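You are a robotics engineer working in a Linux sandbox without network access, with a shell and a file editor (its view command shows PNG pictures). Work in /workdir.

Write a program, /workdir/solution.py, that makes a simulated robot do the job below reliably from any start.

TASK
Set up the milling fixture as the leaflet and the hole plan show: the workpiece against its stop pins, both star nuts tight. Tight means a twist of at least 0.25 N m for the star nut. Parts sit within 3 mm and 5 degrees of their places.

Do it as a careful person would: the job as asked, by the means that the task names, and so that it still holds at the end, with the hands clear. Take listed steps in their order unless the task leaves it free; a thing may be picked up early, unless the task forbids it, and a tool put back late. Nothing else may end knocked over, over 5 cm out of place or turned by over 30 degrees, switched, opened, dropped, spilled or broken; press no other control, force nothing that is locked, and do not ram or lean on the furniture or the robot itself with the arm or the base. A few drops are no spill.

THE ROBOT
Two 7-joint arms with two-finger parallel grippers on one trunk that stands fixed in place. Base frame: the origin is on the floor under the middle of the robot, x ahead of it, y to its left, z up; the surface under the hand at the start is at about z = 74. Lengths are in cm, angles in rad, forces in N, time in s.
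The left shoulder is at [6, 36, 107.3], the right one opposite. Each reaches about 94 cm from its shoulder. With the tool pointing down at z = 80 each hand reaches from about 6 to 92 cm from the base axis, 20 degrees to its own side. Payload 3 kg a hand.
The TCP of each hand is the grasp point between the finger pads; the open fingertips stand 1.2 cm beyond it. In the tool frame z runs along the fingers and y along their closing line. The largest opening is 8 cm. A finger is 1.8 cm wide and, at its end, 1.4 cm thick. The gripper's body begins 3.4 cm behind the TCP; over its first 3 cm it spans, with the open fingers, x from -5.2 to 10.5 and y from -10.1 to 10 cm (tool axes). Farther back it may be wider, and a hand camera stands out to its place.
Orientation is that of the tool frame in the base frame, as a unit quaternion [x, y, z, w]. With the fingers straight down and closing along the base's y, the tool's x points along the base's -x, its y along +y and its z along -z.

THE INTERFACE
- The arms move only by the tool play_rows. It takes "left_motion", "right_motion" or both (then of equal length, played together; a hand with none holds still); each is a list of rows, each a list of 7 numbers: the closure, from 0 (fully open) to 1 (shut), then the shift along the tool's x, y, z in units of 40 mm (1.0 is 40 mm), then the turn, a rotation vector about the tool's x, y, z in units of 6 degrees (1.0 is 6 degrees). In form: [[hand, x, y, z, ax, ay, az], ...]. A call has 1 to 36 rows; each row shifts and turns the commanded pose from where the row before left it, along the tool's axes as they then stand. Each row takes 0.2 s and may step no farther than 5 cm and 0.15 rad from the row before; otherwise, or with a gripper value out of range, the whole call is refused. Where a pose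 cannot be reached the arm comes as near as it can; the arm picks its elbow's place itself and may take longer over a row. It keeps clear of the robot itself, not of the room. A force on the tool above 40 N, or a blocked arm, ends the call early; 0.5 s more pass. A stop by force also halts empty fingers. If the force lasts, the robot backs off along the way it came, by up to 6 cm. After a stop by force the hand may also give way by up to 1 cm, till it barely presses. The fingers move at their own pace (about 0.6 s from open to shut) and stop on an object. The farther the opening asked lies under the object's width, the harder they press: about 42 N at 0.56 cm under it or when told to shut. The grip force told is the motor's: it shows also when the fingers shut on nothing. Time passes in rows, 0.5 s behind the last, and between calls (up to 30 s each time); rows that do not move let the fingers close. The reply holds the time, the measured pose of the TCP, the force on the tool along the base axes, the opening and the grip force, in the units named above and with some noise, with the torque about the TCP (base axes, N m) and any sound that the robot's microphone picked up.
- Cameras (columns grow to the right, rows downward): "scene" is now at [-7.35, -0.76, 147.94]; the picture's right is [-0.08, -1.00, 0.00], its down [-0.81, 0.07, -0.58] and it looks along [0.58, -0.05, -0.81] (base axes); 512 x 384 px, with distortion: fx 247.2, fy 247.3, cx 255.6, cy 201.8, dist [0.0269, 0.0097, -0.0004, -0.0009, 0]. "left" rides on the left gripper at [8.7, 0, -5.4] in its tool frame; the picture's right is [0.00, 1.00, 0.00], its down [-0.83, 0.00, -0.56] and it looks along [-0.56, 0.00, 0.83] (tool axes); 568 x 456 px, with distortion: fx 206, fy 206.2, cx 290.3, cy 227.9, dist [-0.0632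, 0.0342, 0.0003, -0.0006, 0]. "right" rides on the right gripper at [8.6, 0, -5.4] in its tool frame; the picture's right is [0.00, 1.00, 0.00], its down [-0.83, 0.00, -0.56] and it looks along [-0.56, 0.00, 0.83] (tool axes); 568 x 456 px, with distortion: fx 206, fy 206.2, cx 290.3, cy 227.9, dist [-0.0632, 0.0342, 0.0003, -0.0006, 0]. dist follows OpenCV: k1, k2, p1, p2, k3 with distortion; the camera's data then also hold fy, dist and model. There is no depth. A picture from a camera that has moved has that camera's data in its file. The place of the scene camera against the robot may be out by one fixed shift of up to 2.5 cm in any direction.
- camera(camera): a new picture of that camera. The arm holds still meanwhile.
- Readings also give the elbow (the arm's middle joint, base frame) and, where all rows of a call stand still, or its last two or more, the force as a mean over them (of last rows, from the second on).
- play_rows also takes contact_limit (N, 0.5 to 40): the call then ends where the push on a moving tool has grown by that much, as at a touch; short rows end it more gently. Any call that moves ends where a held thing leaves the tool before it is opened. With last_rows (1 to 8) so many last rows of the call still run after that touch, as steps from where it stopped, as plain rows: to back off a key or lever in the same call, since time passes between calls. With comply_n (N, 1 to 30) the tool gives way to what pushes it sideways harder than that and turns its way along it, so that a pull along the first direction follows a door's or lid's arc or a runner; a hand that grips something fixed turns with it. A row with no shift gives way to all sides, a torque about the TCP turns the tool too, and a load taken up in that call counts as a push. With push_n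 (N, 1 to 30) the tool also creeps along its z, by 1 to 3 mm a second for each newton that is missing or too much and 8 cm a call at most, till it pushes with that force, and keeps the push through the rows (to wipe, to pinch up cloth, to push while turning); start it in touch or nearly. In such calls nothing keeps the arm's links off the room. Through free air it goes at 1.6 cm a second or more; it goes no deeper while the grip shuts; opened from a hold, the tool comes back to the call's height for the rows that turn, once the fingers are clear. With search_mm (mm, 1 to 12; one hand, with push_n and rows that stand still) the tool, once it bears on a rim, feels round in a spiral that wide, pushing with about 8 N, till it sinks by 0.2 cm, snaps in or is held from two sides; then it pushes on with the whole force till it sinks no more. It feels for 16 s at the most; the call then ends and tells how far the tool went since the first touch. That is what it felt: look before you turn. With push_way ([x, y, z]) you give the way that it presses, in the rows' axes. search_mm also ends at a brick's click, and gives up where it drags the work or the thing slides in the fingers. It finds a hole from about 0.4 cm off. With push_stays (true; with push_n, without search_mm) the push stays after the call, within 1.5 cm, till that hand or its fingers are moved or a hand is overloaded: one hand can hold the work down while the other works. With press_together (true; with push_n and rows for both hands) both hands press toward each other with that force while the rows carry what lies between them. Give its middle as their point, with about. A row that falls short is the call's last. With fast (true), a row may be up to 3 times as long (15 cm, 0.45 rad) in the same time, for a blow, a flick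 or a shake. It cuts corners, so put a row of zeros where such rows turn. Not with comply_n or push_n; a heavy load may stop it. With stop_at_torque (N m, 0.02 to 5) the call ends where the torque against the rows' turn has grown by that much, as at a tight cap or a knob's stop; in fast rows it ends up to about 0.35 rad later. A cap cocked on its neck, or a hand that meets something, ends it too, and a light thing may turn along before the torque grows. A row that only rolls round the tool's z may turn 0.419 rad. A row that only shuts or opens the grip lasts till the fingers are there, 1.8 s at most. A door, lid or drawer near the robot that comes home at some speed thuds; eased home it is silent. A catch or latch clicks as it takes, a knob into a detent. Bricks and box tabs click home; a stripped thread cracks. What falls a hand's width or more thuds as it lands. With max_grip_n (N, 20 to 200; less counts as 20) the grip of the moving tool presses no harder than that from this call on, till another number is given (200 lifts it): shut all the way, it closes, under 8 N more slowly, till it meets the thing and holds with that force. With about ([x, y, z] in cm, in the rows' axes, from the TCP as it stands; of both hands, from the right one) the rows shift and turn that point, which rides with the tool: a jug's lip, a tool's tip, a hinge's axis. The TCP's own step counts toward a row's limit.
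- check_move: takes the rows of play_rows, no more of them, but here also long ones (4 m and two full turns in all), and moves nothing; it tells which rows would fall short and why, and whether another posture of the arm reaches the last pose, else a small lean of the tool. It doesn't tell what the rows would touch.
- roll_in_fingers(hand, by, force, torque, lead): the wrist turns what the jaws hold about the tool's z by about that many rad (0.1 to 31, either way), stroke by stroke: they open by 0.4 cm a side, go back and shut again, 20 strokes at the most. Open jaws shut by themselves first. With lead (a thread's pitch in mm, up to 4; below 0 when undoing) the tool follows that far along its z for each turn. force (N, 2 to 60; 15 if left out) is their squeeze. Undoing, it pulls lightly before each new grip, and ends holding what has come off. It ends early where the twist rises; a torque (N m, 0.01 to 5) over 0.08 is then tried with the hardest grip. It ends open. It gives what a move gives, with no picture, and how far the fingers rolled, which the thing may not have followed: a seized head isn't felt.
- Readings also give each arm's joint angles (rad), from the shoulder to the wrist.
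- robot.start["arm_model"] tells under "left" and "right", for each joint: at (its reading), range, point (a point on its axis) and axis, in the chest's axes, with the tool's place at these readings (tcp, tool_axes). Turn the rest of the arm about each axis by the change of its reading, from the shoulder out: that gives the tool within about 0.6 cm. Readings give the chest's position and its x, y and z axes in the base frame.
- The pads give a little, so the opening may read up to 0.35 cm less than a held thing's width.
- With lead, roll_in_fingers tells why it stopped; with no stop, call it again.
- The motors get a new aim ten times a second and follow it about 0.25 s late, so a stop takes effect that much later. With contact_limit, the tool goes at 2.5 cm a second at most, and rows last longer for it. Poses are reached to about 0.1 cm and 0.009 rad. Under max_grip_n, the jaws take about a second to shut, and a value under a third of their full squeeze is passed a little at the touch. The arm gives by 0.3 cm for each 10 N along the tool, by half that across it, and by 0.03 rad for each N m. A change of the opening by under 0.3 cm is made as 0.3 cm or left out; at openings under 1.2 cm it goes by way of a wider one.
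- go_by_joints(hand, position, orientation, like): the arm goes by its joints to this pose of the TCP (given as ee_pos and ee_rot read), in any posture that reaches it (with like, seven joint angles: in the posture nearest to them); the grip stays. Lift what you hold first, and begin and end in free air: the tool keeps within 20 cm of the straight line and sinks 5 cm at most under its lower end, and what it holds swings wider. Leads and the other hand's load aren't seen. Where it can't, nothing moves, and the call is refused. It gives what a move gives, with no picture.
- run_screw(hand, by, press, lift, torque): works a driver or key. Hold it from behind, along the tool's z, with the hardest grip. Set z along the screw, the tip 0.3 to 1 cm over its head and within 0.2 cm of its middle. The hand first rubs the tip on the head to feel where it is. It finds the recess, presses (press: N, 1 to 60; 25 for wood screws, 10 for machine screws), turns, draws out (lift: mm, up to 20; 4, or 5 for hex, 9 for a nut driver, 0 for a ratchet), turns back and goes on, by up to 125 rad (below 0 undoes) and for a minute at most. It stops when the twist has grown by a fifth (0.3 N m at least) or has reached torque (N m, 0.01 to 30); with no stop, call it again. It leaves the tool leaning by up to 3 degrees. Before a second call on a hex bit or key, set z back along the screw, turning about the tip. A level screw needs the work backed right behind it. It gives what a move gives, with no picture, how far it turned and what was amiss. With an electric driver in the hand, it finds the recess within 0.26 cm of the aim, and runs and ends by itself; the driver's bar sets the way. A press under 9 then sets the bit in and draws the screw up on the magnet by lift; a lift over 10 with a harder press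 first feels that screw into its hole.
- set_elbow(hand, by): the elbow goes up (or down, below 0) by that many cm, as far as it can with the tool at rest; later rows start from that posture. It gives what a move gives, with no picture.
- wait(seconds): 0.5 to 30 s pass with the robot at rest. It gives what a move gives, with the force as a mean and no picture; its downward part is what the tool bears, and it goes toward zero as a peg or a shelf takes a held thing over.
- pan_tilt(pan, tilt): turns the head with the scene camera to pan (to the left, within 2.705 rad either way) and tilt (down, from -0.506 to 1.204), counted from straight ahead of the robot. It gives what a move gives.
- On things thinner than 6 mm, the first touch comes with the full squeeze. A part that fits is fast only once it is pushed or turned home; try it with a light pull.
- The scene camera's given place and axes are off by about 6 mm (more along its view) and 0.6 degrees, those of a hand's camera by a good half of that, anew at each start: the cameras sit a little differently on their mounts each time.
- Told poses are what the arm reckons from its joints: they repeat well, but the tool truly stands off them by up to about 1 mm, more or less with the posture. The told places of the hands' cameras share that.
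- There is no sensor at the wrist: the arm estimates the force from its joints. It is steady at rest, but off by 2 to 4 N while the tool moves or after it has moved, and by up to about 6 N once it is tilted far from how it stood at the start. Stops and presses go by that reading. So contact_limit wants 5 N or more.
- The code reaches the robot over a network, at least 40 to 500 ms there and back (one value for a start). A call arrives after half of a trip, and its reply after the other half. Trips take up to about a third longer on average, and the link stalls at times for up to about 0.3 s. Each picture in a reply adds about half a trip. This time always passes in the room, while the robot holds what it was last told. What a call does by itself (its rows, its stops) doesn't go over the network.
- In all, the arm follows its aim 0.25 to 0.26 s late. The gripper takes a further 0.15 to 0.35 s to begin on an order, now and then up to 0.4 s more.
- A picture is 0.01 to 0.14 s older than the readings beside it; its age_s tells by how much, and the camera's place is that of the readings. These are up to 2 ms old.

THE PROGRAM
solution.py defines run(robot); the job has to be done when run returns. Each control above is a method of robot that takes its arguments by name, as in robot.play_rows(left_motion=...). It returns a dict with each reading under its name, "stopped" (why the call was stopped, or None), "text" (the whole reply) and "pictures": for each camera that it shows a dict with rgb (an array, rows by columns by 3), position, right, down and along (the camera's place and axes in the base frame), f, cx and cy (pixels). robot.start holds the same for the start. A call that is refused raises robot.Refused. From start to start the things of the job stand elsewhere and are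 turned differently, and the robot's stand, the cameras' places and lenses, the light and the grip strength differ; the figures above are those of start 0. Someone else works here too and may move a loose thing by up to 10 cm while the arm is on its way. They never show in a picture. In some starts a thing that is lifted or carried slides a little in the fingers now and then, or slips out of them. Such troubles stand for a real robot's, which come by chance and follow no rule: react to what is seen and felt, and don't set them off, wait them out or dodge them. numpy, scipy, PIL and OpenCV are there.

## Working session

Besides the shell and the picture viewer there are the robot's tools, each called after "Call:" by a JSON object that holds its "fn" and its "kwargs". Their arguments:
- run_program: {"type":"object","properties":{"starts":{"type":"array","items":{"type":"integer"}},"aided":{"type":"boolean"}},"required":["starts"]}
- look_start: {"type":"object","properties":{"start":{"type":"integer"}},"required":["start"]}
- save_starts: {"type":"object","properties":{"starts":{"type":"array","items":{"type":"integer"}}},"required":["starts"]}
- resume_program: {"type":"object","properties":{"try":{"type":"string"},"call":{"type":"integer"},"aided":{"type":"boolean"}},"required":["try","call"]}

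Start 0 reads:
time: 0.0
left_ee_pos: [41.85, 36.67, 100.13]
left_ee_rot: [0.002, 1.0, 0.0, 0.0]
left_wrist_force: [0.0, 0.0, 0.0]
left_torque: [0.0, 0.0, 0.0]
left_width: 8.0
left_grip_force: 0.0
left_joint angles: [-0.087, -0.496, 0.072, 2.759, 0.044, 0.88, -0.054]
left_elbow: [-1.69, 34.71, 138.99]
right_ee_pos: [48.13, -6.04, 98.55]
right_ee_rot: [0.0, 1.0, 0.0, 0.0]
right_wrist_force: [0.0, 0.0, 0.0]
right_torque: [0.0, 0.0, 0.0]
right_width: 8.0
right_grip_force: 0.1
right_joint angles: [0.532, 0.017, 0.086, 2.285, -0.002, 0.84, 0.62]
right_elbow: [13.21, -30.9, 138.79]
chest position: [-0.01, 0.0, 107.3]
chest axes: [[1.0, 0.0, 0.0], [0.0, 1.0, 0.0], [0.0, 0.0, 1.0]]
head pan, tilt: [-0.084, 0.948]
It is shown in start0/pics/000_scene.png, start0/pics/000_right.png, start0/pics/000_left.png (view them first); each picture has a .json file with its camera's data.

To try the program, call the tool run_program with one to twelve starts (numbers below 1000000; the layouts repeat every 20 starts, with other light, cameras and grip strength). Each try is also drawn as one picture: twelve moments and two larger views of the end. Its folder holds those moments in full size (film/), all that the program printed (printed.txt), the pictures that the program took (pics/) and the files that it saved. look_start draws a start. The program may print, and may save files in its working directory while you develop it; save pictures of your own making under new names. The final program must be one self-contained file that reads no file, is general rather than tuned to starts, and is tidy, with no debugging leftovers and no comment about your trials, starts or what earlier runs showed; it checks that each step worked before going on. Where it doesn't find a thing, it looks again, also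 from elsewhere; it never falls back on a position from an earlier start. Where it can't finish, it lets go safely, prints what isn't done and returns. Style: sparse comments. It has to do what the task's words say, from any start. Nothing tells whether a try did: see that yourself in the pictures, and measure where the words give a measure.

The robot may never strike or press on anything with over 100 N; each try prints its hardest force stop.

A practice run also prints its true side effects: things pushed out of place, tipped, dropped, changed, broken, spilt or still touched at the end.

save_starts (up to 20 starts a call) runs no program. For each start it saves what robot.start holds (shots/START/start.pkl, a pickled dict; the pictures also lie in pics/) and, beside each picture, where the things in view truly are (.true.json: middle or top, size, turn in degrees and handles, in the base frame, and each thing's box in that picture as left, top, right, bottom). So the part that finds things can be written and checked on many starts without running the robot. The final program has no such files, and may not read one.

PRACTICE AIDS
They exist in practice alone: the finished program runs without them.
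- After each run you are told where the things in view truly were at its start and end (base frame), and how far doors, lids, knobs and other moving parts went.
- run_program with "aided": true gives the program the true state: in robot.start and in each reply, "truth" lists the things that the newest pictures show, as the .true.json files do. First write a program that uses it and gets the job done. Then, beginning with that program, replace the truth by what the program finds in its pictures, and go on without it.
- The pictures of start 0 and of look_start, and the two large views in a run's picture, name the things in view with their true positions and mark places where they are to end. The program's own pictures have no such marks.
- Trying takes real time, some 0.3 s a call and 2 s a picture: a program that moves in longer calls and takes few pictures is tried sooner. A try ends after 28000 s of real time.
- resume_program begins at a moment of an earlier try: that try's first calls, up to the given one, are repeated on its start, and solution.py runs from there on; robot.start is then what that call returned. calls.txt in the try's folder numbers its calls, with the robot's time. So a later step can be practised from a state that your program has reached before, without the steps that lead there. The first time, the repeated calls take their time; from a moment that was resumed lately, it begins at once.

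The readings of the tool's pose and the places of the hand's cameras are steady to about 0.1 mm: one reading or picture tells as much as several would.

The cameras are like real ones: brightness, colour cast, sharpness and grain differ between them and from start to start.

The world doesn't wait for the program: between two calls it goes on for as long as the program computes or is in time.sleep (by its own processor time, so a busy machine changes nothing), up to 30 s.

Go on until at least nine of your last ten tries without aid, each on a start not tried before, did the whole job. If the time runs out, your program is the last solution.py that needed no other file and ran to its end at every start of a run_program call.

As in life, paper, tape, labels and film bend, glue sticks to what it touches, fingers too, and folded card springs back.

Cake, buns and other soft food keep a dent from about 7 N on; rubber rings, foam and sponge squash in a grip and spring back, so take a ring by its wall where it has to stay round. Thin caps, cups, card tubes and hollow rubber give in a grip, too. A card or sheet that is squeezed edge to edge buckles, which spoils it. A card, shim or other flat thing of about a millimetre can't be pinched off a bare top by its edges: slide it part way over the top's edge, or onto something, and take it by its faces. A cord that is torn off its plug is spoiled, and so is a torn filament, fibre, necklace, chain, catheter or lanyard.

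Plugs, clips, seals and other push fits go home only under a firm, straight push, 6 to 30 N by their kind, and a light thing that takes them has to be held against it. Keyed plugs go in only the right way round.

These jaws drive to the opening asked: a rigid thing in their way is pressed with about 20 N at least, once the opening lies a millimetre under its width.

```bash
cd /workdir; ls -laR . | head -50; cat start0/pics/*.json; nproc; python3 -c "import cv2, scipy, numpy; print(cv2.__version__, scipy.__version__, numpy.__version__)"
```

```text
.:
total 16
drwxr-xr-x  4 agent agent 4096 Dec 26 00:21 .
drwxr-xr-x 22 root  root  4096 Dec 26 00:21 ..
drwxr-xr-x  2 agent agent 4096 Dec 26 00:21 pics
drwxr-xr-x  3 agent agent 4096 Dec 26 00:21 start0

./pics:
total 8
drwxr-xr-x 2 agent agent 4096 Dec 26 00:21 .
drwxr-xr-x 4 agent agent 4096 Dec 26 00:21 ..

./start0:
total 12
drwxr-xr-x 3 agent agent 4096 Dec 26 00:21 .
drwxr-xr-x 4 agent agent 4096 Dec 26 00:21 ..
drwxr-xr-x 2 agent agent 4096 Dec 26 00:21 pics

./start0/pics:
total 932
drwxr-xr-x 2 agent agent   4096 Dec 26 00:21 .
drwxr-xr-x 3 agent agent   4096 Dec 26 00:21 ..
-rw-r--r-- 1 agent agent    273 Jan  1  1970 000_left.json
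-rw-r--r-- 1 agent agent 307986 Jan  1  1970 000_left.png
-rw-r--r-- 1 agent agent    274 Jan  1  1970 000_right.json
-rw-r--r-- 1 agent agent 331796 Jan  1  1970 000_right.png
-rw-r--r-- 1 agent agent    275 Jan  1  1970 000_scene.json
-rw-r--r-- 1 agent agent 283724 Jan  1  1970 000_scene.png
{"position": [33.22, 36.66, 105.56], "right": [0.0031, 1.0, 0.0004], "down": [0.8272, -0.0028, 0.5619], "along": [0.5619, -0.0014, -0.8272], "f": 206.0, "cx": 290.3, "cy": 227.9, "fy": 206.2, "dist": [-0.0632, 0.0342, 0.0003, -0.0006, 0], "model": "radial", "age_s": 0.029}{"position": [39.59, -6.06, 103.92], "right": [0.0003, 1.0, -0.0001], "down": [0.8272, -0.0002, 0.5619], "along": [0.5619, -0.0002, -0.8272], "f": 206.0, "cx": 290.3, "cy": 227.9, "fy": 206.2, "dist": [-0.0632, 0.0342, 0.0003, -0.0006, 0], "model": "radial", "age_s": 0.026}{"position": [-7.35, -0.76, 147.94], "right": [-0.0831, -0.9965, 0.0], "down": [-0.8091, 0.0674, -0.5837], "along": [0.5817, -0.0485, -0.812], "f": 247.2, "cx": 255.6, "cy": 201.8, "fy": 247.3, "dist": [0.0269, 0.0097, -0.0004, -0.0009, 0], "model": "radial", "age_s": 0.037}2
4.12.0 1.16.1 2.3.5
```

View /workdir/start0/pics/000_scene.png

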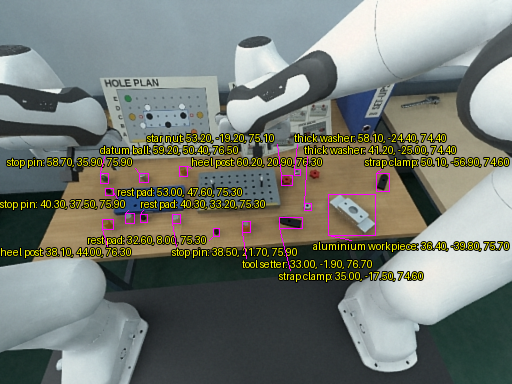

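View /workdir/start0/pics/000_right.png

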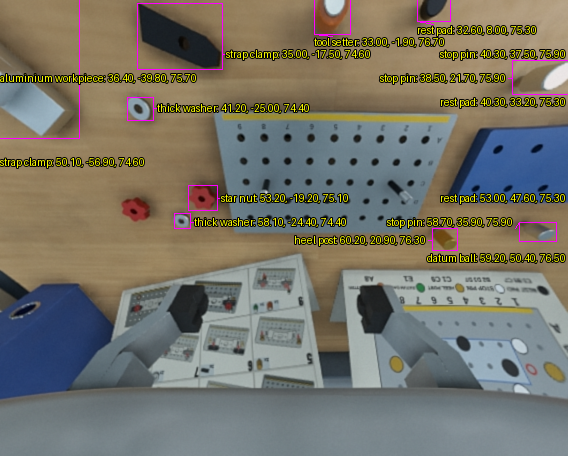

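View /workdir/start0/pics/000_left.png

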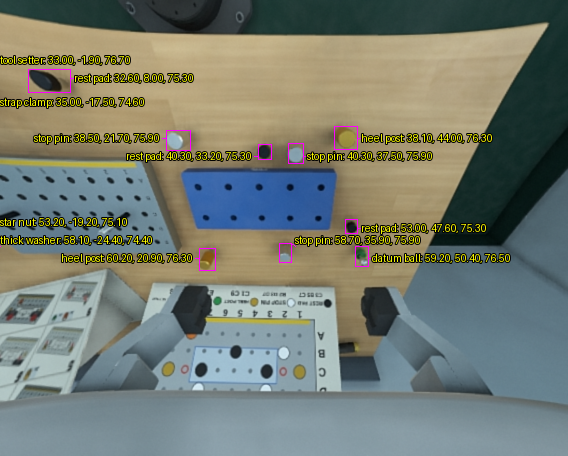

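Call:
{"fn": "save_starts", "kwargs": {"starts": [0,1,2,3,4,5,6,7,8,9,10,11,12,13,14,15,16,17,18,19]}}

```text
shots/0: start.pkl, pics/000_scene.true.json, pics/000_right.true.json, pics/000_left.true.json
shots/1: start.pkl, pics/000_scene.true.json, pics/000_right.true.json, pics/000_left.true.json
shots/2: start.pkl, pics/000_scene.true.json, pics/000_right.true.json, pics/000_left.true.json
shots/3: start.pkl, pics/000_scene.true.json, pics/000_right.true.json, pics/000_left.true.json
shots/4: start.pkl, pics/000_scene.true.json, pics/000_right.true.json, pics/000_left.true.json
shots/5: start.pkl, pics/000_scene.true.json, pics/000_right.true.json, pics/000_left.true.json
shots/6: start.pkl, pics/000_scene.true.json, pics/000_right.true.json, pics/000_left.true.json
shots/7: start.pkl, pics/000_scene.true.json, pics/000_right.true.json, pics/000_left.true.json
shots/8: start.pkl, pics/000_scene.true.json, pics/000_right.true.json, pics/000_left.true.json
shots/9: start.pkl, pics/000_scene.true.json, pics/000_right.true.json, pics/000_left.true.json
shots/10: start.pkl, pics/000_scene.true.json, pics/000_right.true.json, pics/000_left.true.json
shots/11: start.pkl, pics/000_scene.true.json, pics/000_right.true.json, pics/000_left.true.json
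shots/12: start.pkl, pics/000_scene.true.json, pics/000_right.true.json, pics/000_left.true.json
shots/13: start.pkl, pics/000_scene.true.json, pics/000_right.true.json, pics/000_left.true.json
shots/14: start.pkl, pics/000_scene.true.json, pics/000_right.true.json, pics/000_left.true.json
shots/15: start.pkl, pics/000_scene.true.json, pics/000_right.true.json, pics/000_left.true.json
shots/16: start.pkl, pics/000_scene.true.json, pics/000_right.true.json, pics/000_left.true.json
shots/17: start.pkl, pics/000_scene.true.json, pics/000_right.true.json, pics/000_left.true.json
shots/18: start.pkl, pics/000_scene.true.json, pics/000_right.true.json, pics/000_left.true.json
shots/19: start.pkl, pics/000_scene.true.json, pics/000_right.true.json, pics/000_left.true.json
```

```bash
cd /workdir; ls -la shots/0 shots/0/pics; cat shots/0/pics/000_scene.true.json; echo; cat shots/0/pics/000_right.true.json; python3 -c "
import pickle
d=pickle.load(open('shots/0/start.pkl','rb'))
for k,v in d.items():
    if k=='pictures':
        for c,p in v.items(): print(c,{a:(b if a!='rgb' else b.shape) for a,b in p.items()})
    else: print(k,v)
"; pip list 2>/dev/null
```

```text
shots/0:
total 2112
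drwxr-xr-x  3 agent agent    4096 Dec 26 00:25 .
drwxr-xr-x 22 agent agent    4096 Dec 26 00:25 ..
drwxr-xr-x  2 agent agent    4096 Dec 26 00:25 pics
-rw-r--r--  1 agent agent 2148879 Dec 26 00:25 start.pkl

shots/0/pics:
total 908
drwxr-xr-x 2 agent agent   4096 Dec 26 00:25 .
drwxr-xr-x 3 agent agent   4096 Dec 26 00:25 ..
-rw-r--r-- 1 agent agent    273 Jan  1  1970 000_left.json
-rw-r--r-- 1 agent agent 299389 Jan  1  1970 000_left.png
-rw-r--r-- 1 agent agent   2517 Jan  1  1970 000_left.true.json
-rw-r--r-- 1 agent agent    274 Jan  1  1970 000_right.json
-rw-r--r-- 1 agent agent 316052 Jan  1  1970 000_right.png
-rw-r--r-- 1 agent agent   2570 Jan  1  1970 000_right.true.json
-rw-r--r-- 1 agent agent    275 Jan  1  1970 000_scene.json
-rw-r--r-- 1 agent agent 270757 Jan  1  1970 000_scene.png
-rw-r--r-- 1 agent agent   2608 Jan  1  1970 000_scene.true.json
{"time_s": 0.0, "things": [{"name": "rest pad", "centre": [53.0, 47.6, 75.3], "size": [1.8, 1.8, 2.7], "yaw": 109.0, "tilt": 0, "foot_top_z": [74.0, 76.7], "box": [105, 188, 113, 195]}, {"name": "rest pad", "centre": [40.3, 33.2, 75.3], "size": [1.8, 1.8, 2.7], "yaw": 42.0, "tilt": 0, "foot_top_z": [74.0, 76.7], "box": [140, 214, 147, 222]}, {"name": "rest pad", "centre": [32.6, 8.0, 75.3], "size": [1.8, 1.8, 2.7], "yaw": 59.0, "tilt": 0, "foot_top_z": [74.0, 76.7], "box": [213, 228, 219, 236]}, {"name": "stop pin", "centre": [40.3, 37.5, 75.9], "size": [2.1, 2.1, 3.9], "yaw": 131.0, "tilt": 0, "foot_top_z": [74.0, 77.9], "box": [125, 213, 134, 223]}, {"name": "stop pin", "centre": [38.5, 21.7, 75.9], "size": [2.1, 2.1, 3.9], "yaw": -106.0, "tilt": 0, "foot_top_z": [74.0, 77.9], "box": [172, 214, 180, 223]}, {"name": "stop pin", "centre": [58.7, 35.9, 75.9], "size": [2.1, 2.1, 3.9], "yaw": 123.0, "tilt": 0, "foot_top_z":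 [74.0, 77.9], "box": [139, 173, 148, 182]}, {"name": "heel post", "centre": [38.1, 44.0, 76.3], "size": [2.2, 2.2, 4.5], "yaw": -127.0, "tilt": 0, "foot_top_z": [74.0, 78.5], "box": [102, 219, 113, 229]}, {"name": "heel post", "centre": [60.2, 20.9, 76.3], "size": [2.2, 2.2, 4.5], "yaw": -61.0, "tilt": 0, "foot_top_z": [74.0, 78.5], "box": [179, 166, 187, 176]}, {"name": "datum ball", "centre": [59.2, 50.4, 76.5], "size": [2.0, 2.0, 5.0], "yaw": 28.0, "tilt": 0, "foot_top_z": [74.0, 78.9], "box": [100, 173, 108, 183]}, {"name": "tool setter", "centre": [33.0, -1.9, 76.7], "size": [2.7, 2.7, 5.4], "yaw": 83.0, "tilt": 0, "foot_top_z": [74.0, 79.4], "box": [242, 221, 250, 232]}, {"name": "aluminium workpiece", "centre": [36.4, -39.8, 75.7], "size": [15.8, 5.6, 3.4], "yaw": 33.0, "tilt": 0, "foot_top_z": [74.0, 77.4], "box": [328, 194, 375, 235]}, {"name": "strap clamp", "centre": [35.0, -17.5, 74.6], "size": [7.8, 2.8, 1.2], "yaw": -109.0, "tilt": 0, "foot_top_z": [74.0, 75.2], "box": [279, 217, 302, 228]}, {"name": "thick washer", "centre": [41.2, -25.0, 74.4], "size": [2.6, 2.6, 0.8], "yaw": 141.0, "tilt": 0, "foot_top_z": [74.0, 74.8], "box": [304, 203, 311, 210]}, {"name": "strap clamp", "centre": [50.1, -56.9, 74.6], "size": [7.8, 2.8, 1.2], "yaw": 147.0, "tilt": 0, "foot_top_z": [74.0, 75.2], "box": [376, 173, 389, 191]}, {"name": "thick washer", "centre": [58.1, -24.4, 74.4], "size": [2.6, 2.6, 0.8], "yaw": -171.0, "tilt": 0, "foot_top_z": [74.0, 74.8], "box": [294, 169, 300, 175]}, {"name": "star nut", "centre": [53.2, -19.2, 75.1], "size": [4.1, 3.6, 2.2], "yaw": -93.0, "tilt": 0, "foot_top_z": [74.0, 76.2], "box": [281, 175, 292, 185]}]}
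{"time_s": 0.0, "things": [{"name": "rest pad", "centre": [53.0, 47.6, 75.3], "size": [1.8, 1.8, 2.7], "yaw": 109.0, "tilt": 0, "foot_top_z": [74.0, 76.7], "box": [642, 186, 707, 205]}, {"name": "rest pad", "centre": [40.3, 33.2, 75.3], "size": [1.8, 1.8, 2.7], "yaw": 42.0, "tilt": 0, "foot_top_z": [74.0, 76.7], "box": [617, 66, 701, 101]}, {"name": "rest pad", "centre": [32.6, 8.0, 75.3], "size": [1.8, 1.8, 2.7], "yaw": 59.0, "tilt": 0, "foot_top_z": [74.0, 76.7], "box": [417, -17, 450, 21]}, {"name": "stop pin", "centre": [40.3, 37.5, 75.9], "size": [2.1, 2.1, 3.9], "yaw": 131.0, "tilt": 0, "foot_top_z": [74.0, 77.9], "box": [681, 48, 789, 96]}, {"name": "stop pin", "centre": [38.5, 21.7, 75.9], "size": [2.1, 2.1, 3.9], "yaw": -106.0, "tilt": 0, "foot_top_z": [74.0, 77.9], "box": [512, 60, 577, 94]}, {"name": "stop pin", "centre": [58.7, 35.9, 75.9], "size": [2.1, 2.1, 3.9], "yaw": 123.0, "tilt": 0, "foot_top_z": [74.0, 77.9], "box": [519, 222, 556, 241]}, {"name": "heel post", "centre": [38.1, 44.0, 76.3], "size": [2.2, 2.2, 4.5], "yaw": -127.0, "tilt": 0, "foot_top_z": [74.0, 78.5]}, {"name": "heel post", "centre": [60.2, 20.9, 76.3], "size": [2.2, 2.2, 4.5], "yaw": -61.0, "tilt": 0, "foot_top_z": [74.0, 78.5], "box": [432, 228, 457, 250]}, {"name": "datum ball", "centre": [59.2, 50.4, 76.5], "size": [2.0, 2.0, 5.0], "yaw": 28.0, "tilt": 0, "foot_top_z": [74.0, 78.9], "box": [617, 223, 697, 248]}, {"name": "tool setter", "centre": [33.0, -1.9, 76.7], "size": [2.7, 2.7, 5.4], "yaw": 83.0, "tilt": 0, "foot_top_z": [74.0, 79.4], "box": [314, -23, 350, 34]}, {"name": "aluminium workpiece", "centre": [36.4, -39.8, 75.7], "size": [15.8, 5.6, 3.4], "yaw": 33.0, "tilt": 0, "foot_top_z": [74.0, 77.4], "box": [-351, -236, 79, 138]}, {"name": "strap clamp", "centre": [35.0, -17.5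, 74.6], "size": [7.8, 2.8, 1.2], "yaw": -109.0, "tilt": 0, "foot_top_z": [74.0, 75.2], "box": [137, 3, 222, 69]}, {"name": "thick washer", "centre": [41.2, -25.0, 74.4], "size": [2.6, 2.6, 0.8], "yaw": 141.0, "tilt": 0, "foot_top_z": [74.0, 74.8], "box": [127, 97, 153, 120]}, {"name": "strap clamp", "centre": [50.1, -56.9, 74.6], "size": [7.8, 2.8, 1.2], "yaw": 147.0, "tilt": 0, "foot_top_z": [74.0, 75.2], "box": [-152, 129, -54, 196]}, {"name": "thick washer", "centre": [58.1, -24.4, 74.4], "size": [2.6, 2.6, 0.8], "yaw": -171.0, "tilt": 0, "foot_top_z": [74.0, 74.8], "box": [174, 213, 190, 228]}, {"name": "star nut", "centre": [53.2, -19.2, 75.1], "size": [4.1, 3.6, 2.2], "yaw": -93.0, "tilt": 0, "foot_top_z": [74.0, 76.2], "box": [188, 185, 217, 210]}]}stopped None
text time: 0.0
left_ee_pos: [41.85, 36.67, 100.13]
left_ee_rot: [0.002, 1.0, 0.0, 0.0]
left_wrist_force: [0.0, 0.0, 0.0]
left_torque: [0.0, 0.0, 0.0]
left_width: 8.0
left_grip_force: 0.0
left_joint angles: [-0.087, -0.496, 0.072, 2.759, 0.044, 0.88, -0.054]
left_elbow: [-1.69, 34.71, 138.99]
right_ee_pos: [48.13, -6.04, 98.55]
right_ee_rot: [0.0, 1.0, 0.0, 0.0]
right_wrist_force: [0.0, 0.0, 0.0]
right_torque: [0.0, 0.0, 0.0]
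right_width: 8.0
right_grip_force: 0.1
right_joint angles: [0.532, 0.017, 0.086, 2.285, -0.002, 0.84, 0.62]
right_elbow: [13.21, -30.9, 138.79]
chest position: [-0.01, 0.0, 107.3]
chest axes: [[1.0, 0.0, 0.0], [0.0, 1.0, 0.0], [0.0, 0.0, 1.0]]
head pan, tilt: [-0.084, 0.948]
time 0.0
left_ee_pos [41.85, 36.67, 100.13]
left_ee_rot [0.002, 1.0, 0.0, 0.0]
left_wrist_force [0.0, 0.0, 0.0]
left_torque [0.0, 0.0, 0.0]
left_width 8.0
left_grip_force 0.0
left_joint angles [-0.087, -0.496, 0.072, 2.759, 0.044, 0.88, -0.054]
left_elbow [-1.69, 34.71, 138.99]
right_ee_pos [48.13, -6.04, 98.55]
right_ee_rot [0.0, 1.0, 0.0, 0.0]
right_wrist_force [0.0, 0.0, 0.0]
right_torque [0.0, 0.0, 0.0]
right_width 8.0
right_grip_force 0.1
right_joint angles [0.532, 0.017, 0.086, 2.285, -0.002, 0.84, 0.62]
right_elbow [13.21, -30.9, 138.79]
chest position [-0.01, 0.0, 107.3]
chest axes [[1.0, 0.0, 0.0], [0.0, 1.0, 0.0], [0.0, 0.0, 1.0]]
head pan, tilt [-0.084, 0.948]
scene {'position': array([ -7.35,  -0.76, 147.94]), 'right': array([-0.0831, -0.9965,  0.    ]), 'down': array([-0.8091,  0.0674, -0.5837]), 'along': array([ 0.5817, -0.0485, -0.812 ]), 'f': 247.2, 'cx': 255.6, 'cy': 201.8, 'fy': 247.3, 'dist': array([ 0.0269,  0.0097, -0.0004, -0.0009,  0.    ]), 'model': 'radial', 'age_s': 0.037, 'rgb': (384, 512, 3)}
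right {'position': array([ 39.59,  -6.06, 103.92]), 'right': array([ 3.e-04,  1.e+00, -1.e-04]), 'down': array([ 8.272e-01, -2.000e-04,  5.619e-01]), 'along': array([ 5.619e-01, -2.000e-04, -8.272e-01]), 'f': 206.0, 'cx': 290.3, 'cy': 227.9, 'fy': 206.2, 'dist': array([-0.0632,  0.0342,  0.0003, -0.0006,  0.    ]), 'model': 'radial', 'age_s': 0.026, 'rgb': (456, 568, 3)}
left {'position': array([ 33.22,  36.66, 105.56]), 'right': array([3.1e-03, 1.0e+00, 4.0e-04]), 'down': array([ 0.8272, -0.0028,  0.5619]), 'along': array([ 0.5619, -0.0014, -0.8272]), 'f': 206.0, 'cx': 290.3, 'cy': 227.9, 'fy': 206.2, 'dist': array([-0.0632,  0.0342,  0.0003, -0.0006,  0.    ]), 'model': 'radial', 'age_s': 0.029, 'rgb': (456, 568, 3)}
arm_model {'left': {'at': [-0.08674, -0.49637, 0.07121, 2.75867, 0.04328, 0.87912, -0.05463], 'range': [[-2.86234, 2.86234], [-1.72788, 1.72788], [-2.86234, 2.86234], [0.10472, 3.03687], [-2.86234, 2.86234], [-0.57596, 3.12414], [-3.64774, 2.07694]], 'point': [[6.0, 36.0, 0.0], [6.0, 36.0, 0.0], [-8.99, 34.7, 27.79], [-1.73, 34.74, 31.71], [33.06, 36.2, 13.55], [33.06, 36.2, 13.55], [41.85, 36.66, 2.85]], 'axis': [[0.0, 0.0, -1.0], [-0.0867, 0.9962, 0.0], [0.4745, 0.0413, -0.8793], [-0.0242, 0.9991, 0.0339], [-0.7689, -0.0402, 0.6381], [-0.0518, 0.9987, 0.0005], [0.0003, -0.0005, 1.0]], 'slides': [False, False, False, False, False, False, False], 'tcp': [41.85, 36.66, -7.15], 'tool_axes': [[-1.0, 0.0028, 0.0003], [0.0028, 1.0, 0.0005], [-0.0003, 0.0005, -1.0]]}, 'right': {'at': [0.5332, 0.01728, 0.08482, 2.28429, -0.00175, 0.84038, 0.61907], 'range': [[-2.86234, 2.86234], [-1.72788, 1.72788], [-2.86234, 2.86234], [0.10472, 3.03687], [-2.86234, 2.86234], [-0.57596, 3.12414], [-3.64774, 2.07694]], 'point': [[6.0, -36.0, 0.0], [6.0, -36.0, 0.0], [6.47, -35.72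, 31.6], [13.19, -30.94, 31.45], [40.97, -11.16, 11.97], [40.97, -11.16, 11.97], [48.14, -6.06, 1.26]], 'axis': [[0.0, 0.0, 1.0], [-0.5082, 0.8612, 0.0], [0.0149, 0.0088, 0.9999], [-0.5794, 0.8151, 0.0015], [0.6064, 0.4322, -0.6674], [-0.5803, 0.8144, 0.0001], [-0.0003, 0.0, -1.0]], 'slides': [False, False, False, False, False, False, False], 'tcp': [48.13, -6.06, -8.74], 'tool_axes': [[-1.0, 0.0, 0.0003], [0.0, 1.0, 0.0], [-0.0003, 0.0, -1.0]]}}
```

```bash
cd /workdir; mkdir -p v; python3 -c "
import cv2, numpy as np
for k in range(4):
    ims=[cv2.resize(cv2.imread(f'shots/{i}/pics/000_scene.png')[40:300],None,fx=1.8,fy=1.8,interpolation=cv2.INTER_CUBIC) for i in range(k*6,min(20,k*6+6))]
    while len(ims)<6: ims.append(ims[0]*0)
    cv2.imwrite(f'v/sc{k}.png',np.vstack([np.hstack(ims[j*2:j*2+2]) for j in range(3)]))
"
```

```text
(no output)
```

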